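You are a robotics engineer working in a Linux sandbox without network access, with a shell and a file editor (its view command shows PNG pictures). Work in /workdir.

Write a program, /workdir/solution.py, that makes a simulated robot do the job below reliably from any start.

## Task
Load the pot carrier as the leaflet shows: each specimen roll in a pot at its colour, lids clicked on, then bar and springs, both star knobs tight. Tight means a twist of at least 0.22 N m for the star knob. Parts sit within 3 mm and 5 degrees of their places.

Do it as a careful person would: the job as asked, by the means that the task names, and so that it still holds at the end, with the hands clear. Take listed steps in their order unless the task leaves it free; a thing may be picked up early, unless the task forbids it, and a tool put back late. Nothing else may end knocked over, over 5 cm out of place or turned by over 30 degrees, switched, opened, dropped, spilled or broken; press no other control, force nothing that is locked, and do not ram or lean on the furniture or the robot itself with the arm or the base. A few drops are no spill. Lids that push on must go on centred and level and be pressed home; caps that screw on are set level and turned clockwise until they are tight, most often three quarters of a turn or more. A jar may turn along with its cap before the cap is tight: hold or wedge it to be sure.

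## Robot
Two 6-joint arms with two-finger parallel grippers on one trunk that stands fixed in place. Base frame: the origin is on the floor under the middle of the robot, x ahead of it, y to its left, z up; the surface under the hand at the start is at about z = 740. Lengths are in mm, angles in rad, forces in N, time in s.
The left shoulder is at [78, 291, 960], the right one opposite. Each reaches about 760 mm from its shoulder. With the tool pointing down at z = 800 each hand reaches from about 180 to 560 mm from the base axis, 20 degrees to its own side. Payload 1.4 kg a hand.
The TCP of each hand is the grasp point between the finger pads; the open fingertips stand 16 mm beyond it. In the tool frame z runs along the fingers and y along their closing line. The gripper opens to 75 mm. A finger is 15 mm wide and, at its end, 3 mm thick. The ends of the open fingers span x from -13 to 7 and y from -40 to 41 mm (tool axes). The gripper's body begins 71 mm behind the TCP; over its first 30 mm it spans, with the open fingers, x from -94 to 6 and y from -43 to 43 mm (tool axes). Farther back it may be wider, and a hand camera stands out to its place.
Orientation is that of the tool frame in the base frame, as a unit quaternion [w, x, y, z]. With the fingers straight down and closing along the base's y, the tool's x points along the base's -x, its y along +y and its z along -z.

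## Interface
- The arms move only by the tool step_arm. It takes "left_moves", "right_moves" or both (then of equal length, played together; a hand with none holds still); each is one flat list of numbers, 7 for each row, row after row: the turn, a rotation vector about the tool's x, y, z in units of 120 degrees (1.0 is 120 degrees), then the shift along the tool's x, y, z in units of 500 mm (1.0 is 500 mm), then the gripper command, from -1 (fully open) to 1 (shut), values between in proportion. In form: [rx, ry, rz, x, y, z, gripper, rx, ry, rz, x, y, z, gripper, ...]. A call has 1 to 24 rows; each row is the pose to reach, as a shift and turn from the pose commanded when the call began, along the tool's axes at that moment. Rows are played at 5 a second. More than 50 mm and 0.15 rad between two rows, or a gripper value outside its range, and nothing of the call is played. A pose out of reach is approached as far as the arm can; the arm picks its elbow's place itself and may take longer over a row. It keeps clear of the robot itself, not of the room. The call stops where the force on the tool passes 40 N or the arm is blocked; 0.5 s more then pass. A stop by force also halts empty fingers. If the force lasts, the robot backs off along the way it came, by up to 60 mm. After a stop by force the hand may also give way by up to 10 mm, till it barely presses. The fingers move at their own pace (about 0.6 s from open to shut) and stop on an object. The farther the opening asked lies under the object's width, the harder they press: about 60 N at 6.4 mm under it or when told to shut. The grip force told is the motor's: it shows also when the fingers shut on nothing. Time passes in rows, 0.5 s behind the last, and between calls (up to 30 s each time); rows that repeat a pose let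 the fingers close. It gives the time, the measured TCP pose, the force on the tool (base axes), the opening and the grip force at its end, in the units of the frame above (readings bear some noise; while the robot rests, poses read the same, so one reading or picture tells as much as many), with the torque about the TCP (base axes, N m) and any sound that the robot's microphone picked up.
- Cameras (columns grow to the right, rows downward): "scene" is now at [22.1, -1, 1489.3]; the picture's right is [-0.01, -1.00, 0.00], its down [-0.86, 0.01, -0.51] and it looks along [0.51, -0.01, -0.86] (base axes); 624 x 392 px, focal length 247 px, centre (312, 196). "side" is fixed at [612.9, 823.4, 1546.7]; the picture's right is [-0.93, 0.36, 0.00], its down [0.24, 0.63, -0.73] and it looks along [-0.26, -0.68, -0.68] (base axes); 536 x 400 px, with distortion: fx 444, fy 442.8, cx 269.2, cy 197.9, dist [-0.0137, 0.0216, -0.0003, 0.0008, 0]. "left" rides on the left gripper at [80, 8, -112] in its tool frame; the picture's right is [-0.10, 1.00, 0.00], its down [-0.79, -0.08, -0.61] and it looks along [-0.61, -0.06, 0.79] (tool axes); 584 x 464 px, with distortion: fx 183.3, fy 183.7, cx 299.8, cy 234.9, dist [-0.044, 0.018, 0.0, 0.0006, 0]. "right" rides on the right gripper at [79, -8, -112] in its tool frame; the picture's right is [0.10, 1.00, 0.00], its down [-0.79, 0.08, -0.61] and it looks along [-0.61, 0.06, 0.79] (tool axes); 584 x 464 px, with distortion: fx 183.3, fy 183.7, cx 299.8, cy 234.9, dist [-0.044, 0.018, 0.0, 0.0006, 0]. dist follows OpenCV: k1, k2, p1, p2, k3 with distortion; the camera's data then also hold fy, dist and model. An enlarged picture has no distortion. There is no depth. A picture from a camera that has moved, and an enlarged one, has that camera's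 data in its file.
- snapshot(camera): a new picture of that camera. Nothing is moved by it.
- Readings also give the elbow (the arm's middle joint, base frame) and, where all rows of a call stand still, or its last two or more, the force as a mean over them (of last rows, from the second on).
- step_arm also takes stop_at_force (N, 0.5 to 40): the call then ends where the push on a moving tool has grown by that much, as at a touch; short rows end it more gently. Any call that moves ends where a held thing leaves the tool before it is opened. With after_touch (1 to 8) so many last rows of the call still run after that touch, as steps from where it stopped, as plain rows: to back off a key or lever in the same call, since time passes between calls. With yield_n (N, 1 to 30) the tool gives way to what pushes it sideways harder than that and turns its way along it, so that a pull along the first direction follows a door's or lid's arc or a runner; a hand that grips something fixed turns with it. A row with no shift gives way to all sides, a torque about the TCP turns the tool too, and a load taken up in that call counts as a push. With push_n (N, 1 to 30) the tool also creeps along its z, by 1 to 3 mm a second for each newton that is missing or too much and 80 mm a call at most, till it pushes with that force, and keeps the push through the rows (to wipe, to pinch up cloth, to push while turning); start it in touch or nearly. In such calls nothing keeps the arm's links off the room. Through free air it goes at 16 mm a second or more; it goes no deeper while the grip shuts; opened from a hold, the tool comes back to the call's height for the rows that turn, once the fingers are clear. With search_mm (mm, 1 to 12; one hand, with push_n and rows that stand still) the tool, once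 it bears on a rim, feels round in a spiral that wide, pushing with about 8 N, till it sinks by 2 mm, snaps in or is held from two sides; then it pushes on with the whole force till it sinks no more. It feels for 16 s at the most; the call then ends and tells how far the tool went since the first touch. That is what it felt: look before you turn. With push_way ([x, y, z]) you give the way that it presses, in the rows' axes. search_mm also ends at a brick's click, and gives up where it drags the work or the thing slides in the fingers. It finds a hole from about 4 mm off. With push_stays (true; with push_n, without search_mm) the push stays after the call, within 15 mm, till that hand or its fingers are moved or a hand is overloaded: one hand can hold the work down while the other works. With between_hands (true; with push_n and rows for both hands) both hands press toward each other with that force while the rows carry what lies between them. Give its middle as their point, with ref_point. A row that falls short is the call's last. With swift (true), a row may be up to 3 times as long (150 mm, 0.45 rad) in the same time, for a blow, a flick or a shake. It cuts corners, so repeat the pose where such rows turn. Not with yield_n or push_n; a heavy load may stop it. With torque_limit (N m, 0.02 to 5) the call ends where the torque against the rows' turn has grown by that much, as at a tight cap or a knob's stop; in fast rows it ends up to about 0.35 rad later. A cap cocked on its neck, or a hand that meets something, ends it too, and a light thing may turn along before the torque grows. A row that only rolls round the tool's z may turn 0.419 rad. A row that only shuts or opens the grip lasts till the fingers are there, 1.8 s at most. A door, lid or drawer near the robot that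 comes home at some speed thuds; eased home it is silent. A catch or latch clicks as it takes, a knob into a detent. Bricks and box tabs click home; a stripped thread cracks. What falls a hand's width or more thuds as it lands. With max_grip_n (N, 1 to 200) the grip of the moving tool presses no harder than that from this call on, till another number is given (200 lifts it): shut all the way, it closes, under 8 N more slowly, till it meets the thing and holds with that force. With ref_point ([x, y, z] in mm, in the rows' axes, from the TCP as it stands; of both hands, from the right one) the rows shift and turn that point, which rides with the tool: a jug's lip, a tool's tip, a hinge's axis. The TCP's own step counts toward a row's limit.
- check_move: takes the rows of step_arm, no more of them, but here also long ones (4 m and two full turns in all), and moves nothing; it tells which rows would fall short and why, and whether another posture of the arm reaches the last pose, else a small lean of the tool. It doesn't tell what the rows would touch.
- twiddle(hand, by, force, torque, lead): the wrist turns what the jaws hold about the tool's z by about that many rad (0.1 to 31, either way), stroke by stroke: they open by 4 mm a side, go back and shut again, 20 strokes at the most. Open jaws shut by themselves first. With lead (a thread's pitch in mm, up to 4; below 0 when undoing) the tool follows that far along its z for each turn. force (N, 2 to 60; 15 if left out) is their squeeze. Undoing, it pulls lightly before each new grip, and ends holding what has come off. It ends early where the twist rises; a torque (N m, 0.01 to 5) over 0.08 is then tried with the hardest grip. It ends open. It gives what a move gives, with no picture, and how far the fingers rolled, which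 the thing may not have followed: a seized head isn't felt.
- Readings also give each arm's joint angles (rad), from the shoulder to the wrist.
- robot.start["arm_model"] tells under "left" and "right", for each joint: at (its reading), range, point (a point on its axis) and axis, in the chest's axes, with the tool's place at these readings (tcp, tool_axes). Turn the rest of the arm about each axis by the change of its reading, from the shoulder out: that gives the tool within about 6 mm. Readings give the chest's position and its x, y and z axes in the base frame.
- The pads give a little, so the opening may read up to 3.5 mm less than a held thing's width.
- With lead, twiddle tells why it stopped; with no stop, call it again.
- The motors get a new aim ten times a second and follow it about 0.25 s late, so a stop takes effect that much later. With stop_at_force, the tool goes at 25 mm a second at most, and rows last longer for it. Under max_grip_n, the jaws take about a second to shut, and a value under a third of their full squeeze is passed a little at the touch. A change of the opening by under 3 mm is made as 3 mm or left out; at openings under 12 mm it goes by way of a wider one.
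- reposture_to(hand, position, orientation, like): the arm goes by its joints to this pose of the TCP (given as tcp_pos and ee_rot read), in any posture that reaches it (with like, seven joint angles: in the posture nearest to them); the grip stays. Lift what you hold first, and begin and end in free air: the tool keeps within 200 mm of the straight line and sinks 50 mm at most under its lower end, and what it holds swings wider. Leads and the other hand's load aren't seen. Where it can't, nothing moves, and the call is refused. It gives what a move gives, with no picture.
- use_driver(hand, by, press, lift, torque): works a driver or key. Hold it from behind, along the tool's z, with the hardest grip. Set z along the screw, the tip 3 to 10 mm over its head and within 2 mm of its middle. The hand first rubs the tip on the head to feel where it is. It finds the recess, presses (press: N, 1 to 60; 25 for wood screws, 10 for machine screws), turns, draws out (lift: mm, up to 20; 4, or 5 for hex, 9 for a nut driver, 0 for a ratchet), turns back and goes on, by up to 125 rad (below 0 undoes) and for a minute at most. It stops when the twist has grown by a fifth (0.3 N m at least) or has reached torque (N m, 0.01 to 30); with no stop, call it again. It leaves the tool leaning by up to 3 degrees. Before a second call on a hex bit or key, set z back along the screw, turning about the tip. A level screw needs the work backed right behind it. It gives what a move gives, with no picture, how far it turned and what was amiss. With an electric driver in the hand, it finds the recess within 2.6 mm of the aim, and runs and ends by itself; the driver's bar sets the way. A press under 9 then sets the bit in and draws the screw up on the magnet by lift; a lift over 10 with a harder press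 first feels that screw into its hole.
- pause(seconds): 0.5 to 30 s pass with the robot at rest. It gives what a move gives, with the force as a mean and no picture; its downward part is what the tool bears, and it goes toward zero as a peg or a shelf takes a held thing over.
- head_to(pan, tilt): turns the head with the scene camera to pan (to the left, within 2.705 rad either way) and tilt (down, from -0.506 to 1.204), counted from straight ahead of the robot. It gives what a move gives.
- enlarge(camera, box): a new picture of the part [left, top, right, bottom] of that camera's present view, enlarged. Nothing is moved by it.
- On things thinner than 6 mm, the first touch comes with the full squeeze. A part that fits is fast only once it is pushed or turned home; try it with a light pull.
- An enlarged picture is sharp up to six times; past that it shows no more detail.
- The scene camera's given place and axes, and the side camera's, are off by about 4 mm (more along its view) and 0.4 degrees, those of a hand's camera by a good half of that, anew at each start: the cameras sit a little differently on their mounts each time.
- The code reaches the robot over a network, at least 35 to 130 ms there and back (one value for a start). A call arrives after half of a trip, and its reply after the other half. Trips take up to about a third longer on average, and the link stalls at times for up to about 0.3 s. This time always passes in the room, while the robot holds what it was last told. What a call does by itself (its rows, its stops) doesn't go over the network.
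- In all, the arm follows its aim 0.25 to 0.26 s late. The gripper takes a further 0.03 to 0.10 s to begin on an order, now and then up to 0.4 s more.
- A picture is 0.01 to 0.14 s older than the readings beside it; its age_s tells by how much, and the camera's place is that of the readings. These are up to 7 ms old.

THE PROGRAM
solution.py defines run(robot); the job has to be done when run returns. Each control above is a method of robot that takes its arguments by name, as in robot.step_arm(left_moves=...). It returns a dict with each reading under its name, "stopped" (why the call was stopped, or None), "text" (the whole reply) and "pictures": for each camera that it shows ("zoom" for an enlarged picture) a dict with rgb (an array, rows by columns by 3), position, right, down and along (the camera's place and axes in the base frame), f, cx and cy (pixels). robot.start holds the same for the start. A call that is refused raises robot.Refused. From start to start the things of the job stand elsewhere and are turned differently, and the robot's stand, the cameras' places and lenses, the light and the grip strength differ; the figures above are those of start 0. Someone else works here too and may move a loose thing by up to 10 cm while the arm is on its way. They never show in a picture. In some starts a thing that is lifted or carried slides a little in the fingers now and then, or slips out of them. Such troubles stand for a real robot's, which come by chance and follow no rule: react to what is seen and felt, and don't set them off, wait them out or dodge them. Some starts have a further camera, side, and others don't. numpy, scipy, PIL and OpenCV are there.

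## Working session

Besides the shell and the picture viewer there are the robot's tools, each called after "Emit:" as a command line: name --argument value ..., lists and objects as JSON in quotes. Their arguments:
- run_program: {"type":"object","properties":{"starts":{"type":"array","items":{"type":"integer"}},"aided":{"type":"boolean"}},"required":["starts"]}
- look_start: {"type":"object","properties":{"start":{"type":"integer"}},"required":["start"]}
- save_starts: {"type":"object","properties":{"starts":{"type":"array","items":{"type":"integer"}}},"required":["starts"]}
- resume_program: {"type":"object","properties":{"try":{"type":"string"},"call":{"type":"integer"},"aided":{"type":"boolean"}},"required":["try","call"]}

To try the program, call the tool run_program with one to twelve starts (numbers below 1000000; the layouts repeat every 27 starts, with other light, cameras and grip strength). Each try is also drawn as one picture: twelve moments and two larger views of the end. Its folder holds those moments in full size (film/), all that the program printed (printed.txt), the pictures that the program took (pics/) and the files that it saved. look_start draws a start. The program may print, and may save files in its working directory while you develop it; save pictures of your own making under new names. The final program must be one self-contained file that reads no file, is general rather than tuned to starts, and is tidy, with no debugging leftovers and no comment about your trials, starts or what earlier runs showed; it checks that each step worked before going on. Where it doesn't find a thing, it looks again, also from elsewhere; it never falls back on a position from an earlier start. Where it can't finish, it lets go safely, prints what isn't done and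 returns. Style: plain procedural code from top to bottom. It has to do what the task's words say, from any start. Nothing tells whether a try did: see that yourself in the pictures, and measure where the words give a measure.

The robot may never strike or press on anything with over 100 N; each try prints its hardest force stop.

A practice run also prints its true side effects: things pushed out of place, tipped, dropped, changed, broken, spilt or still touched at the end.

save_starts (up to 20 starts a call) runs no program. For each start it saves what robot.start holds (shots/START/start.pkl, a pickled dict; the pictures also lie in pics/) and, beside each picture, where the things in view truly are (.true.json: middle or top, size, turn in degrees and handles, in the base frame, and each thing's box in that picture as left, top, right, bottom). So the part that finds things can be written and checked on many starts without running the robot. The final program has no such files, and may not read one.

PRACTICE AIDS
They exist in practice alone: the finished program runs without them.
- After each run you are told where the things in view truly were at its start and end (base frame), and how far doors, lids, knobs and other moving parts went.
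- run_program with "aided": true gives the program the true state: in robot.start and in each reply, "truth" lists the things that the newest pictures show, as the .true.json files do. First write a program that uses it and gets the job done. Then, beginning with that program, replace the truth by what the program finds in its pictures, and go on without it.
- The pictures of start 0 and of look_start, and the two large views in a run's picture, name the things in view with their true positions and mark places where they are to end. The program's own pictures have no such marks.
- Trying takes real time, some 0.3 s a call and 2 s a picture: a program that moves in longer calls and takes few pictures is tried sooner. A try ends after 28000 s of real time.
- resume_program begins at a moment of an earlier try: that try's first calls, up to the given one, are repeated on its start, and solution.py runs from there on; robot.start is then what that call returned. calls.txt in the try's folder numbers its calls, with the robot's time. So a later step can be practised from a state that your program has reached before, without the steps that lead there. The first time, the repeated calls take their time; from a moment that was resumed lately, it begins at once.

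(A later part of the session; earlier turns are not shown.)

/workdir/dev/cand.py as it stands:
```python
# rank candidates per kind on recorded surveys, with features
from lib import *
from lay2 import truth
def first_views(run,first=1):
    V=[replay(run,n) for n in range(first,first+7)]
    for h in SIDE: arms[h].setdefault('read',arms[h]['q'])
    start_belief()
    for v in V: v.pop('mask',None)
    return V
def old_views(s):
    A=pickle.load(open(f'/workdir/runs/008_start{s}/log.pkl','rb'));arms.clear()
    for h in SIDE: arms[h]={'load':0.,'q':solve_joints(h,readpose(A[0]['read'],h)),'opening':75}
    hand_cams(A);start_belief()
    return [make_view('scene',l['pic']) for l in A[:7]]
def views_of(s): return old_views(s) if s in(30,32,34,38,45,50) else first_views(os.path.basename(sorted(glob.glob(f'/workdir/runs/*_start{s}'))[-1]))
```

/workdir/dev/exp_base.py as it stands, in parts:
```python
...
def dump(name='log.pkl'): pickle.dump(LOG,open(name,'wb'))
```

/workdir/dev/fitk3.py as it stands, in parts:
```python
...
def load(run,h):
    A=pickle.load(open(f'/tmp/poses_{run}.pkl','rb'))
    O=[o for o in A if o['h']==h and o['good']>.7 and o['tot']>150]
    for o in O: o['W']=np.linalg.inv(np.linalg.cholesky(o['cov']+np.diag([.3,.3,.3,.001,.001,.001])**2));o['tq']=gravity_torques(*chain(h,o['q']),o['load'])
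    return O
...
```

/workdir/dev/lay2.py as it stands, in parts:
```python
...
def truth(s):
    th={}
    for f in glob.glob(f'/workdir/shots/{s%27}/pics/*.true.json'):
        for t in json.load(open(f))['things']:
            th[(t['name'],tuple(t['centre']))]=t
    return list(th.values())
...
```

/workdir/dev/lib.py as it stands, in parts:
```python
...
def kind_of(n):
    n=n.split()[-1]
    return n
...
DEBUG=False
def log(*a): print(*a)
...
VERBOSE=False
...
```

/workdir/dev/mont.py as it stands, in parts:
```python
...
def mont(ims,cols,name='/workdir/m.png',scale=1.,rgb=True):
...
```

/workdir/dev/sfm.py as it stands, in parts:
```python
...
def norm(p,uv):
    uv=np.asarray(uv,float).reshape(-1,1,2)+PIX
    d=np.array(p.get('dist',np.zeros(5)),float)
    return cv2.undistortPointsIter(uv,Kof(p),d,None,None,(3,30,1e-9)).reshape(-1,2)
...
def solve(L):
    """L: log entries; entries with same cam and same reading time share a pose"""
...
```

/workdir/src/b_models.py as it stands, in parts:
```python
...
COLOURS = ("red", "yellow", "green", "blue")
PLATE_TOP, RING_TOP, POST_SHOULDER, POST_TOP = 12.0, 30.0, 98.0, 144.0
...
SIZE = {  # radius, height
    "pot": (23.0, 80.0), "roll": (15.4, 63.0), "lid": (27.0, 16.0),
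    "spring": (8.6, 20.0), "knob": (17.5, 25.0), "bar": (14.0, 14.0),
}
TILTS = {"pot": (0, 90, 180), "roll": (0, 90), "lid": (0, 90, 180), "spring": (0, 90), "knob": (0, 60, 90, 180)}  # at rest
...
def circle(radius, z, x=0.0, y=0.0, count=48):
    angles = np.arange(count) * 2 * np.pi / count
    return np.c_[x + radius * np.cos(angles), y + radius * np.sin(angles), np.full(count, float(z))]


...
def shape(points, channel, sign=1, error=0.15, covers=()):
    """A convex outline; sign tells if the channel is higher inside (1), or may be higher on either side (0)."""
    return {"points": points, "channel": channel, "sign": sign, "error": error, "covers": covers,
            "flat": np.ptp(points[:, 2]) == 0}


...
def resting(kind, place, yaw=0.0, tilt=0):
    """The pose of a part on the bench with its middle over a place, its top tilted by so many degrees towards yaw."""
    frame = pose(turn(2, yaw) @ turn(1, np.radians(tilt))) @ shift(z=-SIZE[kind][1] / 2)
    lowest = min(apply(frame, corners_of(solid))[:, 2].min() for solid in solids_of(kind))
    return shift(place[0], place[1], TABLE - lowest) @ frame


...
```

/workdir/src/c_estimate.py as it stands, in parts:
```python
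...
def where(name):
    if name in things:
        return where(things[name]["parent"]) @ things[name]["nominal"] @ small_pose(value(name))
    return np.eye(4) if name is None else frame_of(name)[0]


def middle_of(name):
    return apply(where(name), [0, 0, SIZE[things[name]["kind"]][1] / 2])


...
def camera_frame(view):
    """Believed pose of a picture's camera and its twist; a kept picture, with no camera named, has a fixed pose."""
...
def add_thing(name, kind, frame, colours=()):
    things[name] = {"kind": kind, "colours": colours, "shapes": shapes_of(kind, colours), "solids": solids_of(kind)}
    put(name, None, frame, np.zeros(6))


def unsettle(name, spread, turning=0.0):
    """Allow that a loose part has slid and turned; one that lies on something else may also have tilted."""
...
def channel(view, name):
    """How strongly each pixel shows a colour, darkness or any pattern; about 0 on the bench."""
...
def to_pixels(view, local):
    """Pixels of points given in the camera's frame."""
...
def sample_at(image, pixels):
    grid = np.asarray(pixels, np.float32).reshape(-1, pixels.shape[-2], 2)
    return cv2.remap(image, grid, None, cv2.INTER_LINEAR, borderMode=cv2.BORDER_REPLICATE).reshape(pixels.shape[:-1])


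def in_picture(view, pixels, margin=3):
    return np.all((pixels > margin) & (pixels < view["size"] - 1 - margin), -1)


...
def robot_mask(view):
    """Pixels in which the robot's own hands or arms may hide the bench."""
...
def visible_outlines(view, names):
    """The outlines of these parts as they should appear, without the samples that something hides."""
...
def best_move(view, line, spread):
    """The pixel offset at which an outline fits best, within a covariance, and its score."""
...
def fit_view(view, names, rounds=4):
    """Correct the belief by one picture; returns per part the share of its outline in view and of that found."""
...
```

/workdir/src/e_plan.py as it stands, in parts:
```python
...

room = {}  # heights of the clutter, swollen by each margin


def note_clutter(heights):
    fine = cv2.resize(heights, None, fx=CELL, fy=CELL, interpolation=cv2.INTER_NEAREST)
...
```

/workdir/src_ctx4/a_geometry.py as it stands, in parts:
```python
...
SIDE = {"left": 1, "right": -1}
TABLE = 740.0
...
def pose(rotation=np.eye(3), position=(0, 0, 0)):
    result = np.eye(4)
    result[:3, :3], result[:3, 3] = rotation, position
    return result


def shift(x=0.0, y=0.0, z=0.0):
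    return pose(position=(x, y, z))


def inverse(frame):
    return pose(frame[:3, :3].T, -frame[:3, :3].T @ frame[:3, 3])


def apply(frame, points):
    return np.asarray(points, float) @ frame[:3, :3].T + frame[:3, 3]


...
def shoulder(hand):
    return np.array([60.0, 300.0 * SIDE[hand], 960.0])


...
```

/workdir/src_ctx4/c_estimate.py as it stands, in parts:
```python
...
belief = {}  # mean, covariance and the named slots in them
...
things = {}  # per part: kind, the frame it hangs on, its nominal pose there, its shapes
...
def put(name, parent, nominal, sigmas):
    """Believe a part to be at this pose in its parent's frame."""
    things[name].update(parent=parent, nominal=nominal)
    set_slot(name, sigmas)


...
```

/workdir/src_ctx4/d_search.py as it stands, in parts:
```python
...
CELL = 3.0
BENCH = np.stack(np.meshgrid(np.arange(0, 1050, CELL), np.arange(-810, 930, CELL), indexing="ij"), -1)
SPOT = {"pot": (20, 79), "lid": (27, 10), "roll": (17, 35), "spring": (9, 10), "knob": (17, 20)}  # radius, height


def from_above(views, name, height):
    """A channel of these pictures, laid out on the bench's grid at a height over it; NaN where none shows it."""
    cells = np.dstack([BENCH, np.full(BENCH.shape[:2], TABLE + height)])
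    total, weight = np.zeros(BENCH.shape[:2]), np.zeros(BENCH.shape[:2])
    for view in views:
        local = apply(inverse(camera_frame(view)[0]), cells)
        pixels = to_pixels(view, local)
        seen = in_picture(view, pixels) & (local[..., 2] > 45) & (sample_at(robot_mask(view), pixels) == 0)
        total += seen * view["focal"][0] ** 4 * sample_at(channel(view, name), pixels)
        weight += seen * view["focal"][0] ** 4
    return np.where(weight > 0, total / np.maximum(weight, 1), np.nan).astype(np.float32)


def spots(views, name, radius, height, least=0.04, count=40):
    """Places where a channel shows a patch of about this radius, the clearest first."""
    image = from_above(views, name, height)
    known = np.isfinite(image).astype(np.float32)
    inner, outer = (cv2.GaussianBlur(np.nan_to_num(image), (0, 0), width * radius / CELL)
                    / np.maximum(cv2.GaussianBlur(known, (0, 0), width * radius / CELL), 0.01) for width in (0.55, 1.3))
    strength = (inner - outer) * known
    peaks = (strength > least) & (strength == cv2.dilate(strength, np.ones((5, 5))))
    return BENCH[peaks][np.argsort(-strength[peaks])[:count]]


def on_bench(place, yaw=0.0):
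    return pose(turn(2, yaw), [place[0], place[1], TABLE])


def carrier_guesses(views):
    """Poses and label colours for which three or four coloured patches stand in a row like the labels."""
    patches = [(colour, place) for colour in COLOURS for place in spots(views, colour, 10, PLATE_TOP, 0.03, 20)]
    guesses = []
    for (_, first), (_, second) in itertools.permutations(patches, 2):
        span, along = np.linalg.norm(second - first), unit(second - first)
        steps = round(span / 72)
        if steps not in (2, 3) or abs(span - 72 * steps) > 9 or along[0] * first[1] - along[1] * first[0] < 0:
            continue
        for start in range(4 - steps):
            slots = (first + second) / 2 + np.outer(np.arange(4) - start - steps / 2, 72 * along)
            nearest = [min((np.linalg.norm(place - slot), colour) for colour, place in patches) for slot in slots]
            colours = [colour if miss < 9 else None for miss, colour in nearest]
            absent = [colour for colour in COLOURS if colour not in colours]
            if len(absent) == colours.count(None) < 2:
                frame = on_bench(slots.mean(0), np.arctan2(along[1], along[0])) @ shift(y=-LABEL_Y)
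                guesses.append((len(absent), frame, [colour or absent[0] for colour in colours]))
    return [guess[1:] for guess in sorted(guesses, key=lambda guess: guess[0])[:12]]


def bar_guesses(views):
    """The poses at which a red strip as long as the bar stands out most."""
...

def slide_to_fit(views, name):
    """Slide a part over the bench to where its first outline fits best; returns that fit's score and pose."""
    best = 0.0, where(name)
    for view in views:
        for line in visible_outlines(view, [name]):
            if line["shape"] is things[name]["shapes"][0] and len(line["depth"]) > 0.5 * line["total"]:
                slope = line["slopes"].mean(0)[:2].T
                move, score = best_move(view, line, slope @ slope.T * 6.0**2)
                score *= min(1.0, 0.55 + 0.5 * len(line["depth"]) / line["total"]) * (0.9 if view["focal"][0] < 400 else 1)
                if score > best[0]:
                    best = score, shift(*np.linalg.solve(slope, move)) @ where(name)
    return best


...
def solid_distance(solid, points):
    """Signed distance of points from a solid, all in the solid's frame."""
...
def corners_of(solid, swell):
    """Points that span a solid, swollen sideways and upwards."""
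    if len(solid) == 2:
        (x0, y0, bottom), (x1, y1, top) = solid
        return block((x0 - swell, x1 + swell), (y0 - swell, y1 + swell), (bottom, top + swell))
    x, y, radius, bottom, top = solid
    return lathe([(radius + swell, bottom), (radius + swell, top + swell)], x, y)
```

```bash
cd /workdir && python3 - <<'E'
t=open('src/d_search.py').read()
a=t.index('def from_above'); b=t.index('def spots')
t=t[:a]+'''def from_above(views, name, height):
    """A channel of these pictures, laid out on the bench's grid at a height over it; NaN where none shows it."""
    cells = np.dstack([BENCH, np.full(BENCH.shape[:2], TABLE + height)])
    total, weight = np.zeros(BENCH.shape[:2]), np.zeros(BENCH.shape[:2])
    for view in views:
        local = apply(inverse(camera_frame(view)[0]), cells)
        pixels = to_pixels(view, local)
        sharpness = view["focal"][0] / np.maximum(local[..., 2], 45)
        seen = in_picture(view, pixels) & (local[..., 2] > 45) & (sharpness > 0.2) & (sample_at(robot_mask(view), pixels) == 0)
        total += seen * sharpness**4 * sample_at(channel(view, name), pixels)
        weight += seen * sharpness**4
    return np.where(weight > 0, total / np.maximum(weight, 1e-9), np.nan).astype(np.float32)


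'''+t[b:]
a=t.index('def on_bench'); b=t.index('def carrier_guesses')
t=t[:a]+t[b:]
a=t.index('def slide_to_fit')
t=t[:a]+'''def slide_to_fit(view, name):
    """Slide a part over the bench to where its first outline fits a picture best; returns that fit's score and pose."""
    for line in visible_outlines(view, [name])[:1]:
        if len(line["depth"]) > 0.5 * line["total"]:
            slope = line["slopes"].mean(0)[:2].T
            move, score = best_move(view, line, slope @ slope.T * 6.0**2)
            inside = (line["pixels"] + line["pixels"].mean(0)) / 2 + move
            score *= min(1.0, 0.55 + 0.5 * len(line["depth"]) / line["total"])
            score *= min(1.0, np.median(sample_at(channel(view, line["shape"]["channel"]), inside)) / FILL[things[name]["kind"]]) if line["shape"]["sign"] else 1
            return score, shift(*np.linalg.solve(slope, move)) @ where(name)
    return 0.0, where(name)


def best_views(views, place):
    """The two pictures that show a place largest and are not hidden there."""
    ranked = []
    for number, view in enumerate(views):
        local = apply(inverse(camera_frame(view)[0]), [place])
        pixels, sharpness = to_pixels(view, local), view["focal"][0] / max(local[0, 2], 45)
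        if local[0, 2] > 45 and in_picture(view, pixels).all() and sample_at(robot_mask(view), pixels)[0] == 0:
            ranked.append((sharpness * (1 if in_picture(view, pixels, 35 * sharpness).all() else 0.5), number))
    return [views[number] for _, number in sorted(ranked, reverse=True)[:2]]


def part_guesses(views, name, near, spread, tilts):
    """For each tilt, the poses at which a round part's outline fits best, with a liking for those near a place."""
    kind, guesses = things[name]["kind"], []
    for tilt in tilts:
        scored, patch = [], SPOT[kind] if tilt == 0 else (SIZE[kind][0] * 1.3, SIZE[kind][0])
        for place in spots(views, things[name]["shapes"][0]["channel"], *patch, 0.03, near, 1.7 * spread)[:40 if tilt == 0 else 8]:
            for view, yaw in itertools.product(best_views(views, [*place, TABLE + 20]), np.radians(range(0, 360, 15) if tilt % 180 else [0])):
                put(name, None, resting(kind, place, yaw, tilt), np.zeros(6))
                if stands_free(name):
                    score, frame = slide_to_fit(view, name)
                    scored.append((score - 0.4 * max(np.linalg.norm(place - near[:2]) / spread - 1, 0) - 0.25 * in_clutter(place), frame))
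        scored.sort(key=lambda entry: -entry[0])
        if DEBUG: VERBOSE and log('  guesses', name, tilt, [(round(float(s), 2), f[:2, 3].round().tolist()) for s, f in scored[:8]])
        guesses += [(frame, things[name]["colours"]) for score, frame in scored[:4] if score > 0.45]
    return guesses


def try_guess(views, name):
    """Fit a part to the pictures; returns the share of its main outline that is found, and the evidence of all its outlines."""
    unsettle(name, 5, 0.1 * (where(name)[2, 2] < 0.9))
    shares = np.array([fit_view(view, [name])[name] for view in views])
    evidence = sum((line["good"].sum() - 0.4 * len(line["good"])) / line["total"] for view in views for line in view["lines"])
    return shares.prod(1).sum() / max(shares[:, 0].sum(), 0.6), evidence


def search(views, name, kind, colours=(), near=None):
    """Look for a part in these pictures; it joins the known things if it is found. Near a given place it may have fallen over."""
    add_thing(name, kind, np.eye(4), colours)
    if kind not in SPOT:
        guesses = carrier_guesses(views) if kind == "carrier" else bar_guesses(views)
    elif near is None:
        guesses = part_guesses(views, name, where("carrier")[:3, 3], 480, [0])
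    else:
        guesses = part_guesses(views, name, near, 220, TILTS[kind])
    before, fits = (belief["mean"].copy(), belief["cov"].copy()), []
    for frame, labels in guesses:
        add_thing(name, kind, frame, labels)
        share, evidence = try_guess(views, name)
        if DEBUG: VERBOSE and log('  share', name, round(share, 2), round(evidence, 2), where(name)[:3, 3], where(name)[:3, 2])
        if share > {"roll": 0.55, "carrier": 0.87}.get(kind, 0.7) and stands_free(name):
            if near is None:
                return True
            fits.append((evidence + 0.2 * (frame[2, 2] > 0.9), things[name], belief["mean"], belief["cov"]))
        belief["mean"], belief["cov"] = before[0].copy(), before[1].copy()
    if fits:
        _, things[name], belief["mean"], belief["cov"] = max(fits, key=lambda fit: fit[0])
    else:
        del things[name]
    return bool(fits)


def stands_free(name):
    """Whether a part is within the arms' range and does not stand inside another."""
    kind = things[name]["kind"]
    place = where(name)[:3, 3] if kind == "carrier" else middle_of(name)
    return (min(np.linalg.norm((place - shoulder(hand))[:2]) for hand in SIDE) < 820
            and all(solid_distance(solid, apply(inverse(where(other)), place)) > 0.4 * SIZE[kind][0]
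                    for other in things if other != name for solid in things[other]["solids"]))


def in_clutter(place):
    """Whether a place was taken by something foreign when all the parts were last accounted for."""
    return "foreign" in room and room["foreign"][tuple(((place - BENCH[0, 0]) / CELL).astype(int))] > 0


def map_clutter(views):
    """Heights that anything other than the job's parts can have, from where the bench does not look plain; NaN where unseen."""
    image = from_above(views, "busy", 0)
    eye, own = camera_frame(views[0])[0][:3, 3], np.zeros(image.shape, np.uint8)
    for name in things:
        for solid in things[name]["solids"]:
            corners = apply(where(name), corners_of(solid, 9))
            shadow = eye[:2] + (corners[:, :2] - eye[:2]) * (eye[2] - TABLE) / np.maximum(eye[2] - corners[:, 2:], 20)
            cv2.fillConvexPoly(own, cv2.convexHull(((shadow - BENCH[0, 0]) / CELL)[:, ::-1].round().astype(np.int32)), 1)
    depth = (BENCH - where("carrier")[:2, 3]) @ where("carrier")[:2, 1]
    busy = ((np.nan_to_num(image) > 0.33) & (own == 0) & (depth > BENCH_FRONT)).astype(np.uint8)
    _, labels, stats, _ = cv2.connectedComponentsWithStats(busy)
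    solid = ((stats[:, cv2.CC_STAT_AREA] > 30)[labels] & (busy > 0)).astype(np.uint8)
    solid = cv2.morphologyEx(solid, cv2.MORPH_CLOSE, cv2.getStructuringElement(cv2.MORPH_ELLIPSE, (25, 25)))
    solid = cv2.morphologyEx(solid, cv2.MORPH_OPEN, np.ones((4, 4)))
    heights, standing = np.zeros(image.shape), solid > 0
    for height in range(10, int(min(251, eye[2] - TABLE - 30)), 10):
        heights[standing] = height
        shadow = eye[:2] + (BENCH - eye[:2]) * (eye[2] - TABLE) / (eye[2] - TABLE - height)
        standing &= sample_at(solid, ((shadow - BENCH[0, 0]) / CELL)[..., ::-1]) > 0
    return np.where(np.isfinite(image), heights, np.nan)
'''
t=t.replace('''def spots(views, name, radius, height, least=0.04, count=40):
    """Places where a channel shows a patch of about this radius, the clearest first."""''','''def spots(views, name, radius, height, least, near=(0, 0), reach=np.inf):
    """Places within reach of another where a channel shows a patch of about this radius, the clearest first."""''')
t=t.replace('''    peaks = (strength > least) & (strength == cv2.dilate(strength, np.ones((5, 5))))
    return BENCH[peaks][np.argsort(-strength[peaks])[:count]]''','''    peaks = (strength > least) & (strength == cv2.dilate(strength, np.ones((5, 5)))) & (np.linalg.norm(BENCH - near[:2], axis=-1) < reach)
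    return BENCH[peaks][np.argsort(-strength[peaks])]''')
t=t.replace("spots(views, colour, 10, PLATE_TOP, 0.03, 20)","spots(views, colour, 10, PLATE_TOP, 0.03)[:20]")
t=t.replace('''  # radius, height
''','''  # radius, height
FILL = {"pot": 0.55, "lid": 0.3, "roll": 0.15, "spring": 0.1, "knob": 0.5}  # least strength of the channel inside the outline
BENCH_FRONT = -235.0  # nearer to the robot than this, counted from the carrier, the pictures show the floor

room = {}  # heights of the things on the bench that are not parts of the job
''',1)
open('src/d_search.py','w').write(t)
t=open('src/e_plan.py').read().replace('''room = {}  # heights of the clutter, swollen by each margin


''','''
''')
open('src/e_plan.py','w').write(t)
E
cat > dev/det2.py <<'E'
from cand import *
import lib
lib.DEBUG=lib.VERBOSE=len(sys.argv)>2
ORDER=[('carrier','carrier',()),('bar','bar',())]+[(c,'roll',(c,)) for c in COLOURS]+[(f'lid{k}','lid',()) for k in range(4)]+[(f'pot{k}','pot',()) for k in range(4)]+[(f'spring{k}','spring',()) for k in range(2)]+[(f'knob{k}','knob',()) for k in range(2)]
for s in eval(sys.argv[1]):
    V=views_of(s);t=time.time();out=[];room.clear()
    for n,k,c in ORDER:
        if not search(V,n,k,c): out.append(n+' MISSING');continue
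        p=where(n)[:2,3]
        if k=='carrier': continue
        d=min(np.linalg.norm(p-t['centre'][:2]) for t in truth(s) if kind_of(t['name'])==k)
        if d>14: out.append(f'{n} {d:.0f} {p.round()}')
    fr=min(apply(inverse(where('carrier')),where(n)[:3,3])[1] for n in things)
    print(s,round(time.time()-t),'front',round(fr),' '.join(out),flush=True)
E
cd dev; export OMP_NUM_THREADS=1 OPENBLAS_NUM_THREADS=1; (python3 det2.py "range(100,109)" > /tmp/a.txt 2>&1 & python3 det2.py "[109,110,111,30,32,34,38,45,50]" > /tmp/b.txt 2>&1; wait); cat /tmp/a.txt /tmp/b.txt
```

```text
100 10 front -191 green 680 [ 547. -596.] knob0 143 [ 369. -489.]
101 9 front -206 knob1 184 [ 358. -448.]
102 9 front -225 knob0 71 [ 348. -341.]
103 9 front -220 knob0 195 [ 317. -472.]
104 8 front -172 red MISSING yellow MISSING blue MISSING pot1 457 [575. 117.] pot3 270 [539. 893.] knob0 129 [640.   0.] knob1 321 [691. 442.]
Traceback (most recent call last):
  File "/workdir/dev/det2.py", line 6, in <module>
    V=views_of(s);t=time.time();out=[];room.clear()
  File "/workdir/dev/cand.py", line 15, in views_of
    def views_of(s): return old_views(s) if s in(30,32,34,38,45,50) else first_views(os.path.basename(sorted(glob.glob(f'/workdir/runs/*_start{s}'))[-1]))
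                                                                         ~~~~~~~~~~~^^^^^^^^^^^^^^^^^^^^^^^^^^^^^^^^^^^^^^^^^^^^^^^^^^^^^^^^^^^^^^^^^^^^^^
  File "/workdir/dev/cand.py", line 5, in first_views
    V=[replay(run,n) for n in range(first,first+7)]
       ~~~~~~^^^^^^^
  File "/workdir/dev/lib.py", line 46, in replay
    S=pickle.load(open(f'{d}/v{n:03d}.pkl','rb'))
                  ~~~~^^^^^^^^^^^^^^^^^^^^^^^^^^
FileNotFoundError: [Errno 2] No such file or directory: '/workdir/runs/016_start105/v001.pkl'
109 10 front -200 knob1 108 [ 391. -319.]
110 8 front -220 green 770 [ 443. -499.] knob1 150 [ 306. -273.]
111 10 front -224 knob0 64 [ 420. -460.]
30 9 front -225 knob1 66 [ 414. -463.]
32 10 front -230 knob0 184 [ 429. -525.]
34 9 front -207 red MISSING yellow MISSING green 751 [811.  30.] blue MISSING pot0 315 [519. 831.] pot1 MISSING pot2 MISSING pot3 MISSING knob0 165 [605. 143.]
38 9 front -207 knob0 216 [ 444. -474.]
45 9 front -212 knob1 123 [ 444. -537.]
50 9 front -172 red MISSING yellow 829 [ 830. -103.] blue MISSING pot2 MISSING pot3 MISSING knob0 123 [633.   5.]
```

```bash
cd /workdir/dev; export OMP_NUM_THREADS=1 OPENBLAS_NUM_THREADS=1; python3 det2.py "[100,110,104,34,50]" v | cut -c1-230 | grep -v -E "lid[012]|spring0|carrier|bar" | grep -E "green|yellow|pot[03]|knob|front"
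```

```text
  guesses yellow 0 [(0.97, [381.0, 329.0]), (0.97, [380.0, 329.0]), (0.74, [378.0, 330.0]), (0.72, [544.0, -664.0]), (0.69, [378.0, 330.0]), (0.66, [576.0, -703.0]), (0.41, [485.0, -19.0]), (0.37, [579.0, -708.0])]
  share yellow 0.86 0.92 [379.53 328.84 740.  ] [0. 0. 1.]
  guesses green 0 [(0.74, [546.0, -590.0]), (0.71, [344.0, 52.0]), (0.64, [576.0, -631.0]), (0.55, [538.0, -589.0]), (0.55, [345.0, 53.0]), (0.4, [580.0, -635.0]), (0.18, [573.0, 761.0]), (0.12, [490.0, -89.0])]
  share green 0.69 0.62 [ 546.76 -596.35  740.  ] [0. 0. 1.]
  guesses pot0 0 [(1.0, [606.0, 340.0]), (1.0, [622.0, 183.0]), (1.0, [537.0, 261.0]), (1.0, [607.0, 339.0]), (1.0, [536.0, 261.0]), (1.0, [338.0, -448.0]), (1.0, [426.0, 192.0]), (1.0, [337.0, -319.0])]
  share pot0 1.0 2.6 [604.88 340.33 740.  ] [0. 0. 1.]
  guesses pot3 0 [(1.0, [336.0, -319.0]), (1.0, [426.0, 192.0]), (1.0, [338.0, -448.0]), (0.6, [338.0, -451.0]), (0.59, [334.0, -322.0]), (0.56, [745.0, -54.0]), (0.54, [725.0, -200.0]), (0.53, [425.0, -546.0])]
  share pot3 0.65 -0.17 [ 339.02 -317.52  740.  ] [0. 0. 1.]
  share pot3 1.0 2.42 [426.05 191.55 740.  ] [0. 0. 1.]
  guesses knob0 0 [(1.0, [367.0, -487.0]), (1.0, [362.0, -344.0]), (0.95, [365.0, -346.0]), (0.88, [369.0, -488.0]), (0.83, [783.0, -223.0]), (0.79, [805.0, -52.0]), (0.73, [334.0, 51.0]), (0.63, [498.0, 490.0])]
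  share knob0 1.0 1.2 [ 368.92 -488.69  740.  ] [0. 0. 1.]
  guesses knob1 0 [(1.0, [362.0, -344.0]), (0.96, [365.0, -346.0]), (0.83, [783.0, -223.0]), (0.79, [805.0, -52.0]), (0.73, [334.0, 51.0]), (0.62, [498.0, 490.0]), (0.59, [512.0, 570.0]), (0.51, [787.0, -218.0])]
  share knob1 1.0 1.52 [ 364.83 -346.    740.  ] [0. 0. 1.]
100 10 front -191 green 680 [ 547. -596.] knob0 143 [ 369. -489.]
  guesses yellow 0 [(0.94, [263.0, 532.0]), (0.93, [261.0, 530.0]), (0.35, [380.0, 658.0]), (0.27, [232.0, 240.0]), (0.27, [520.0, 762.0]), (0.26, [375.0, 592.0]), (0.23, [390.0, 615.0]), (0.21, [379.0, 76.0])]
  share yellow 1.0 1.2 [262.76 532.43 740.  ] [0. 0. 1.]
  guesses green 0 [(0.55, [437.0, -491.0]), (0.44, [471.0, -528.0]), (0.41, [490.0, 297.0]), (0.2, [489.0, 295.0]), (0.12, [475.0, 858.0]), (0.09, [485.0, 805.0]), (0.02, [473.0, 777.0]), (0.0, [390.0, 6.0])]
  share green 0.64 0.24 [ 443.1  -498.61  740.  ] [0. 0. 1.]
  guesses pot0 0 [(1.0, [546.0, 147.0]), (1.0, [546.0, 147.0]), (1.0, [435.0, 376.0]), (1.0, [435.0, 376.0]), (1.0, [603.0, 381.0]), (1.0, [501.0, 450.0]), (1.0, [603.0, 380.0]), (1.0, [502.0, 450.0])]
  share pot0 1.0 3.23 [545.86 146.94 740.  ] [0. 0. 1.]
  guesses pot3 0 [(1.0, [501.0, 450.0]), (1.0, [502.0, 450.0]), (0.81, [282.0, -249.0]), (0.74, [859.0, 276.0]), (0.73, [225.0, -123.0]), (0.72, [859.0, -242.0]), (0.72, [808.0, -230.0]), (0.62, [664.0, -152.0])]
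  share pot3 1.0 2.04 [500.19 449.29 740.  ] [0. 0. 1.]
  guesses knob0 0 [(1.0, [241.0, -135.0]), (1.0, [305.0, -270.0]), (0.7, [877.0, -249.0]), (0.68, [714.0, -5.0]), (0.65, [399.0, 648.0]), (0.61, [420.0, -455.0]), (0.6, [877.0, 280.0]), (0.49, [345.0, -480.0])]
  share knob0 1.0 0.6 [ 243.74 -135.72  740.  ] [0. 0. 1.]
  guesses knob1 0 [(1.0, [305.0, -270.0]), (0.7, [877.0, -249.0]), (0.67, [714.0, -5.0]), (0.65, [399.0, 648.0]), (0.6, [877.0, 280.0]), (0.6, [420.0, -455.0]), (0.48, [345.0, -480.0]), (0.47, [399.0, 707.0])]
  share knob1 1.0 0.6 [ 305.95 -272.63  740.  ] [0. 0. 1.]
110 9 front -220 green 770 [ 443. -499.] knob1 150 [ 306. -273.]
  guesses yellow 0 [(0.67, [836.0, -109.0]), (0.31, [393.0, 367.0]), (0.24, [826.0, -111.0]), (0.11, [322.0, 270.0]), (0.11, [252.0, 327.0]), (0.09, [364.0, 236.0]), (0.09, [250.0, 324.0]), (0.08, [476.0, 160.0])]
  share yellow 0.55 0.29 [ 838.06 -110.07  740.  ] [0. 0. 1.]
  guesses green 0 [(0.6, [292.0, 520.0]), (0.46, [292.0, 520.0]), (0.15, [450.0, 322.0]), (0.0, [438.0, 319.0]), (0.0, [608.0, 457.0]), (0.0, [611.0, 464.0]), (0.0, [475.0, 637.0]), (-0.0, [481.0, 633.0])]
  share green 0.67 0.81 [291.78 520.95 740.  ] [0. 0. 1.]
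  guesses pot0 0 [(1.0, [439.0, 547.0]), (1.0, [575.0, 117.0]), (1.0, [319.0, 750.0]), (1.0, [438.0, 546.0]), (1.0, [589.0, 4.0]), (0.83, [651.0, 844.0]), (0.78, [540.0, 890.0]), (0.77, [263.0, 479.0])]
  share pot0 1.0 2.21 [437.51 546.36 740.  ] [0. 0. 1.]
  guesses pot3 0 [(0.99, [589.0, 4.0]), (0.83, [651.0, 844.0]), (0.78, [540.0, 890.0]), (0.78, [263.0, 479.0]), (0.77, [508.0, 847.0]), (0.72, [741.0, 15.0]), (0.71, [635.0, 411.0]), (0.69, [646.0, 857.0])]
  share pot3 0.65 -0.12 [588.41   6.42 740.  ] [0. 0. 1.]
  share pot3 0.69 1.05 [649.83 840.72 740.  ] [0. 0. 1.]
  share pot3 0.71 0.45 [539.18 892.88 740.  ] [0. 0. 1.]
  guesses knob0 0 [(1.0, [638.0, -0.0]), (1.0, [805.0, 638.0]), (0.83, [640.0, 0.0]), (0.79, [689.0, 436.0]), (0.77, [479.0, 704.0]), (0.76, [587.0, 579.0]), (0.75, [800.0, 10.0]), (0.57, [729.0, 739.0])]
  share knob0 0.98 1.16 [640.42   0.1  740.  ] [0. 0. 1.]
  guesses knob1 0 [(1.0, [805.0, 638.0]), (0.79, [689.0, 436.0]), (0.77, [587.0, 579.0]), (0.76, [479.0, 704.0]), (0.75, [800.0, 10.0]), (0.57, [729.0, 739.0]), (0.56, [789.0, -60.0]), (0.55, [597.0, 579.0])]
  share knob1 0.51 0.11 [808.31 644.28 740.  ] [0. 0. 1.]
  share knob1 0.75 0.76 [691.   442.31 740.  ] [0. 0. 1.]
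104 8 front -172 red MISSING yellow MISSING blue MISSING pot1 457 [575. 117.] pot3 270 [539. 893.] knob0 129 [640.   0.] knob1 321 [691. 442.]
  guesses yellow 0 [(0.64, [798.0, -75.0]), (0.51, [444.0, 241.0]), (0.32, [358.0, 398.0]), (0.27, [789.0, -77.0]), (0.19, [241.0, 385.0]), (0.14, [445.0, 179.0]), (0.11, [242.0, 382.0]), (0.11, [2.0, 923.0])]
  share yellow 0.47 0.17 [800.35 -76.25 740.  ] [0. 0. 1.]
  share yellow 0.39 -0.01 [441.12 238.   740.  ] [0. 0. 1.]
  guesses green 0 [(0.52, [803.0, 31.0]), (0.52, [803.0, 31.0]), (0.0, [409.0, 343.0]), (0.0, [399.0, 340.0]), (0.0, [598.0, 497.0]), (0.0, [592.0, 502.0]), (0.0, [404.0, 610.0]), (0.0, [412.0, 605.0])]
  share green 0.67 0.78 [810.83  29.6  740.  ] [0. 0. 1.]
  guesses pot0 0 [(0.79, [481.0, 880.0]), (0.73, [518.0, 828.0]), (0.69, [632.0, 470.0]), (0.69, [788.0, 546.0]), (0.68, [705.0, 41.0]), (0.66, [557.0, 133.0]), (0.66, [429.0, 918.0]), (0.63, [520.0, 830.0])]
  share pot0 0.66 0.85 [477.93 880.67 740.  ] [0. 0. 1.]
  share pot0 0.81 1.14 [519.46 830.71 740.  ] [0. 0. 1.]
  guesses pot3 0 [(0.82, [480.0, 877.0]), (0.69, [632.0, 470.0]), (0.69, [705.0, 41.0]), (0.67, [793.0, 547.0]), (0.65, [556.0, 132.0]), (0.62, [473.0, 883.0]), (0.62, [410.0, 553.0]), (0.6, [428.0, 919.0])]
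  share pot3 0.7 0.79 [479.53 876.35 740.  ] [0. 0. 1.]
  share pot3 0.64 0.66 [628.39 472.23 740.  ] [0. 0. 1.]
  share pot3 0.44 -0.46 [702.99  39.58 740.  ] [0. 0. 1.]
  share pot3 0.49 -0.24 [793.04 546.89 740.  ] [0. 0. 1.]
  guesses knob0 0 [(1.0, [600.0, 142.0]), (0.98, [748.0, 701.0]), (0.92, [605.0, 144.0]), (0.84, [445.0, 105.0]), (0.78, [689.0, 504.0]), (0.77, [445.0, 105.0]), (0.75, [543.0, 593.0]), (0.65, [542.0, 935.0])]
  share knob0 1.0 1.39 [605.22 143.23 740.  ] [0. 0. 1.]
  guesses knob1 0 [(1.0, [748.0, 701.0]), (0.84, [445.0, 105.0]), (0.78, [445.0, 105.0]), (0.78, [689.0, 504.0]), (0.74, [543.0, 593.0]), (0.65, [445.0, 602.0]), (0.65, [542.0, 935.0]), (0.63, [552.0, 919.0])]
  share knob1 0.39 0.05 [754.38 708.87 740.  ] [0. 0. 1.]
  share knob1 0.95 1.66 [443.97 105.21 740.  ] [0. 0. 1.]
34 9 front -207 red MISSING yellow MISSING green 751 [811.  30.] blue MISSING pot0 315 [519. 831.] pot1 MISSING pot2 MISSING pot3 MISSING knob0 165 [605. 143.]
  guesses yellow 0 [(0.68, [825.0, -101.0]), (0.27, [815.0, -102.0]), (0.17, [242.0, 324.0]), (0.17, [512.0, 57.0]), (0.09, [380.0, 363.0]), (0.09, [429.0, 173.0]), (0.07, [247.0, 330.0]), (0.06, [465.0, 160.0])]
  share yellow 0.64 0.48 [ 829.53 -102.75  740.  ] [0. 0. 1.]
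  guesses green 0 [(0.54, [831.0, 5.0]), (0.54, [831.0, 5.0]), (0.52, [281.0, 523.0]), (0.48, [281.0, 524.0]), (0.03, [437.0, 323.0]), (0.0, [429.0, 321.0]), (0.0, [601.0, 463.0]), (0.0, [595.0, 465.0])]
  share green 0.7 0.87 [838.6    4.05 740.  ] [0. 0. 1.]
  share green 0.7 0.87 [838.6    4.05 740.  ] [0. 0. 1.]
  share green 0.62 0.61 [281.37 523.56 740.  ] [0. 0. 1.]
  guesses pot0 0 [(1.0, [425.0, 549.0]), (1.0, [309.0, 753.0]), (0.72, [724.0, 600.0]), (0.71, [844.0, 498.0]), (0.7, [528.0, 899.0]), (0.7, [844.0, 495.0]), (0.69, [489.0, 850.0]), (0.68, [568.0, 121.0])]
  share pot0 1.0 3.67 [426.12 549.51 740.  ] [0. 0. 1.]
  guesses pot3 0 [(0.72, [724.0, 600.0]), (0.71, [844.0, 498.0]), (0.7, [844.0, 495.0]), (0.7, [528.0, 899.0]), (0.69, [489.0, 850.0]), (0.68, [568.0, 121.0]), (0.67, [581.0, 9.0]), (0.67, [581.0, 9.0])]
  share pot3 0.44 -0.23 [719.83 596.08 740.  ] [0. 0. 1.]
  share pot3 0.56 0.13 [844.69 492.88 740.  ] [0. 0. 1.]
  share pot3 0.56 0.13 [844.56 492.55 740.  ] [0. 0. 1.]
  share pot3 0.64 0.54 [524.6  901.93 740.  ] [0. 0. 1.]
  guesses knob0 0 [(0.95, [632.0, 5.0]), (0.93, [784.0, 650.0]), (0.91, [632.0, 5.0]), (0.91, [617.0, 126.0]), (0.89, [617.0, 126.0]), (0.88, [680.0, 442.0]), (0.81, [577.0, 585.0]), (0.67, [536.0, 920.0])]
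  share knob0 1.0 3.0 [632.9    5.26 740.  ] [0. 0. 1.]
  guesses knob1 0 [(0.93, [784.0, 650.0]), (0.91, [617.0, 126.0]), (0.89, [617.0, 126.0]), (0.87, [680.0, 442.0]), (0.81, [577.0, 585.0]), (0.67, [536.0, 920.0]), (0.65, [776.0, -51.0]), (0.59, [719.0, 745.0])]
  share knob1 0.67 0.42 [787.36 656.35 740.  ] [0. 0. 1.]
  share knob1 1.0 1.8 [617.69 126.55 740.  ] [0. 0. 1.]
50 9 front -172 red MISSING yellow 829 [ 830. -103.] blue MISSING pot2 MISSING pot3 MISSING knob0 123 [633.   5.]
```

```bash
cd /workdir/dev; export OMP_NUM_THREADS=1 OPENBLAS_NUM_THREADS=1; cat > feat.py <<'E'
from cand import *
import json
rows=[]
for s in eval(sys.argv[1]):
    V=views_of(s);room.clear();search(V,'carrier','carrier');search(V,'bar','bar');TH=truth(s)
    before=belief['mean'].copy(),belief['cov'].copy()
    for kind,c in [('roll',(c,)) for c in COLOURS]+[(k,()) for k in('lid','pot','spring','knob')]:
        add_thing('x',kind,np.eye(4),c);before=belief['mean'].copy(),belief['cov'].copy();C=[]
        for place in spots(V,things['x']['shapes'][0]['channel'],*SPOT[kind],.03,where('carrier')[:3,3],800)[:40]:
            for v in best_views(V,[*place,TABLE+20]):
                put('x',None,resting(kind,place),np.zeros(6))
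                if stands_free('x'): C.append(slide_to_fit(v,'x'))
        C.sort(key=lambda e:-e[0]);done=[]
        for sc,f in C:
            if sc<.35 or any(np.linalg.norm(f[:2,3]-d)<15 for d in done): continue
            done.append(f[:2,3]);put('x',None,f,np.zeros(6));sh,ev=try_guess(V,'x');p=where('x')[:2,3]
            pl=0;tex=0
            for v in best_views(V,middle_of('x'))[:1]:
                for l in v['lines'][:1]:
                    px=l['pixels']+l['normals']*(3+6*v['focal'][0]/l['depth'].mean());pl=(sample_at(channel(v,'busy'),px)<.22).mean()
                top=to_pixels(v,apply(inverse(camera_frame(v)[0])@where('x'),np.vstack([circle(r,SIZE[kind][1]) for r in(4,7)])));tex=np.median(sample_at(1-channel(v,'dark'),top))
            T=[t for t in TH if kind_of(t['name'])==kind and (kind!='roll' or t['name'].startswith(c[0]))]
            d=min(np.linalg.norm(p-t['centre'][:2]) for t in T)
            q=apply(inverse(where('carrier')),where('x')[:3,3])
            rows.append((kind+(c[0][0] if c else ''),s,d<14,sc,sh,pl,ev,tex,q[0],q[1]))
            belief['mean'],belief['cov']=before[0].copy(),before[1].copy()
        del things['x']
pickle.dump(rows,open(sys.argv[2],'wb'))
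E
(python3 feat.py "[100,101,102,103,104,106,107,108,109]" /tmp/fa.pkl & python3 feat.py "[110,111,30,32,34,38,45,50]" /tmp/fb.pkl; wait); python3 - <<'E'
import pickle,numpy as np
np.set_printoptions(precision=2,suppress=True,linewidth=170)
R=pickle.load(open('/tmp/fa.pkl','rb'))+pickle.load(open('/tmp/fb.pkl','rb'))
for k in sorted({r[0] for r in R}):
    T=[r for r in R if r[0]==k and r[2]];F=[r for r in R if r[0]==k and not r[2]]
    A=np.array([r[3:] for r in T]);print(k,len(T),'min',A.min(0),'p10',np.percentile(A,10,axis=0)[:5],'max',A.max(0)[4:])
    q=lambda r:r[3]*r[4]*min(1,r[5]/.6)
    print('   worst true',[(r[1],np.array(r[3:8]).round(2).tolist()) for r in sorted(T,key=q)[:3]])
    print('   best false',[(r[1],np.array(r[3:]).round(2).tolist()) for r in sorted(F,key=lambda r:-q(r))[(17 if k=='knob' else 0):][:4]])
E
```

```text
knob 17 min [   0.8     0.95    0.82    0.6     0.28  181.68 -215.67] p10 [0.84 0.97 0.84 1.14 0.31] max [  0.44 330.58 -69.78]
   worst true [(34, [0.83, 0.95, 0.86, 1.66, 0.33]), (103, [0.8, 1.0, 0.91, 1.69, 0.43]), (32, [0.86, 0.99, 0.89, 2.17, 0.33])]
   best false [(108, [1.0, 0.87, 0.69, 0.93, 0.08, -269.93, 155.3]), (104, [0.99, 0.87, 0.8, 0.75, 0.07, -385.77, 215.46]), (111, [1.0, 0.85, 0.67, 0.72, 0.03, -352.64, 253.24]), (50, [1.0, 0.85, 0.73, 0.8, 0.04, -390.1, 215.35])]
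lid 68 min [   0.74    0.91    0.82    0.6     0.82   76.71 -125.86] p10 [0.93 0.99 0.94 1.2  0.85] max [  1.03 447.09 240.29]
   worst true [(103, [0.74, 0.93, 1.0, 1.18, 0.87]), (38, [0.86, 0.91, 0.94, 1.0, 0.87]), (34, [0.89, 0.93, 0.97, 1.1, 0.84])]
   best false [(101, [0.83, 0.43, 0.78, 0.07, 0.7, -513.81, 70.98]), (109, [0.74, 0.45, 0.71, 0.1, 0.69, -517.33, 73.37]), (107, [0.7, 0.4, 0.81, 0.01, 0.68, -516.07, 68.25]), (103, [0.65, 0.43, 0.75, 0.06, 0.63, -514.87, 70.28])]
pot 60 min [   0.98    0.94    0.43    1.65    0.03 -439.97 -189.4 ] p10 [1.   1.   0.83 2.12 0.04] max [  0.27 -85.31 227.09]
   worst true [(104, [1.0, 1.0, 0.43, 2.21, 0.09]), (103, [1.0, 0.94, 0.93, 1.89, 0.1]), (110, [1.0, 0.95, 0.93, 2.03, 0.09])]
   best false [(111, [1.0, 0.7, 1.0, 0.12, 0.43, 322.37, -167.26]), (104, [1.0, 0.7, 0.93, 0.04, 0.31, 267.0, -110.96]), (38, [1.0, 0.69, 0.94, 0.19, 0.36, 330.9, -136.9]), (100, [0.99, 0.67, 1.0, -0.03, 0.46, 398.86, -202.51])]
rollb 14 min [   0.71    0.84    0.81    0.94    0.83 -407.25 -224.93] p10 [0.87 0.89 0.89 1.11 0.88] max [   1.05 -187.29  -38.44]
   worst true [(100, [0.71, 0.84, 0.92, 1.23, 0.98]), (110, [0.87, 0.87, 1.0, 0.94, 0.97]), (106, [0.92, 0.92, 0.98, 1.24, 0.88])]
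   best false [(101, [0.74, 0.66, 0.63, 0.52, 0.51, 779.62, 25.46]), (106, [0.72, 0.66, 0.65, 0.46, 0.51, 771.08, 18.86]), (106, [0.6, 0.54, 0.58, 0.22, 1.0, 789.63, 30.01]), (32, [0.67, 0.56, 0.43, 0.32, 0.44, 753.4, 7.26])]
rollg 15 min [   0.52    0.62    0.55    0.61    0.81 -249.32 -216.42] p10 [0.57 0.68 0.84 0.65 0.83] max [  1.03 -62.07  58.2 ]
   worst true [(50, [0.52, 0.62, 1.0, 0.61, 0.98]), (103, [0.56, 0.7, 1.0, 0.89, 1.01]), (104, [0.6, 0.67, 1.0, 0.81, 0.87])]
   best false [(32, [0.69, 0.59, 0.56, 0.38, 0.91, 575.26, 35.62]), (101, [0.73, 0.61, 0.5, 0.41, 0.57, 568.13, 29.06]), (110, [0.63, 0.72, 0.44, 0.26, 0.46, 562.5, 16.18]), (106, [0.66, 0.6, 0.51, 0.4, 0.86, 565.26, 24.8])]
rollr 14 min [   0.86    0.85    0.88    0.84    0.9  -346.35 -221.89] p10 [0.87 0.87 0.89 0.91 0.93] max [   1.08 -129.13  -64.55]
   worst true [(32, [0.89, 0.85, 1.0, 0.89, 0.98]), (103, [0.86, 0.89, 1.0, 0.84, 0.93]), (100, [0.86, 0.91, 1.0, 1.46, 0.96])]
   best false [(38, [0.61, 0.8, 0.93, 0.79, 1.1, -464.55, -58.89]), (106, [0.7, 0.69, 0.98, 0.57, 1.19, -394.08, -121.9]), (45, [0.65, 0.7, 0.95, 0.61, 1.11, -326.19, -160.88]), (38, [0.74, 0.68, 0.48, 0.56, 1.23, 654.27, 29.91])]
rolly 15 min [   0.38    0.85    0.81    0.9     1.07 -486.62 -219.94] p10 [0.73 0.86 0.83 0.93 1.1 ] max [   1.18 -296.33  -59.69]
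   worst true [(32, [0.38, 0.87, 0.81, 0.94, 1.14]), (32, [0.69, 0.85, 0.81, 0.9, 1.13]), (30, [0.78, 0.93, 1.0, 1.6, 1.07])]
   best false [(100, [0.81, 0.7, 0.5, 0.59, 1.15, 645.43, 30.35]), (101, [0.72, 0.64, 0.59, 0.47, 1.25, 641.98, 30.66]), (107, [0.81, 0.59, 0.51, 0.47, 1.25, 649.62, 28.16]), (111, [0.78, 0.6, 0.5, 0.4, 1.29, 653.51, 32.4])]
spring 34 min [   1.      0.97    0.88    0.6     0.67  143.49 -229.54] p10 [1.   1.   1.   1.2  0.78] max [  1.09 462.04 -56.99]
   worst true [(102, [1.0, 0.97, 1.0, 1.14, 0.84]), (34, [1.0, 0.97, 0.88, 1.14, 1.04]), (111, [1.0, 1.0, 1.0, 2.72, 0.93])]
   best false [(34, [0.7, 0.84, 0.56, 0.89, 0.85, -103.58, 409.12]), (102, [0.75, 0.88, 0.5, 0.48, 1.16, -795.51, 3.23]), (102, [0.84, 0.68, 0.55, 0.56, 0.8, -424.47, -136.19]), (103, [0.77, 0.61, 0.93, 0.34, 1.21, -798.89, 2.44])]
```

```bash
cd /workdir/dev; cat > t1.py <<'E'
from cand import *
ims=[]
for s in (110,50,103,100):
    V=views_of(s)
    for c in ('green','yellow'):
        T=[t for t in truth(s) if t['name'].startswith(c)]
        if not T: continue
        p=np.array(T[0]['centre']);b=best_views(V,p)
        if not b: continue
        v=b[0];px=to_pixels(v,apply(inverse(camera_frame(v)[0]),p)).astype(int)
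        cut=lambda im:cv2.resize(cv2.getRectSubPix(im.astype(np.float32),(90,90),tuple(map(float,px))),None,fx=2.4,fy=2.4,interpolation=cv2.INTER_NEAREST)
        g=lambda im:np.repeat(np.clip(cut(im),0,255)[...,None],3,2).astype(np.uint8)
        ims+=[np.clip(cut(v['rgb']*150),0,255).astype(np.uint8),g(channel(v,'pale '+c)*600),g(channel(v,c)*600),g(channel(v,'busy')*400)]
mont(ims,8,scale=1)
E
python3 t1.py
```

```text
(no output)
```

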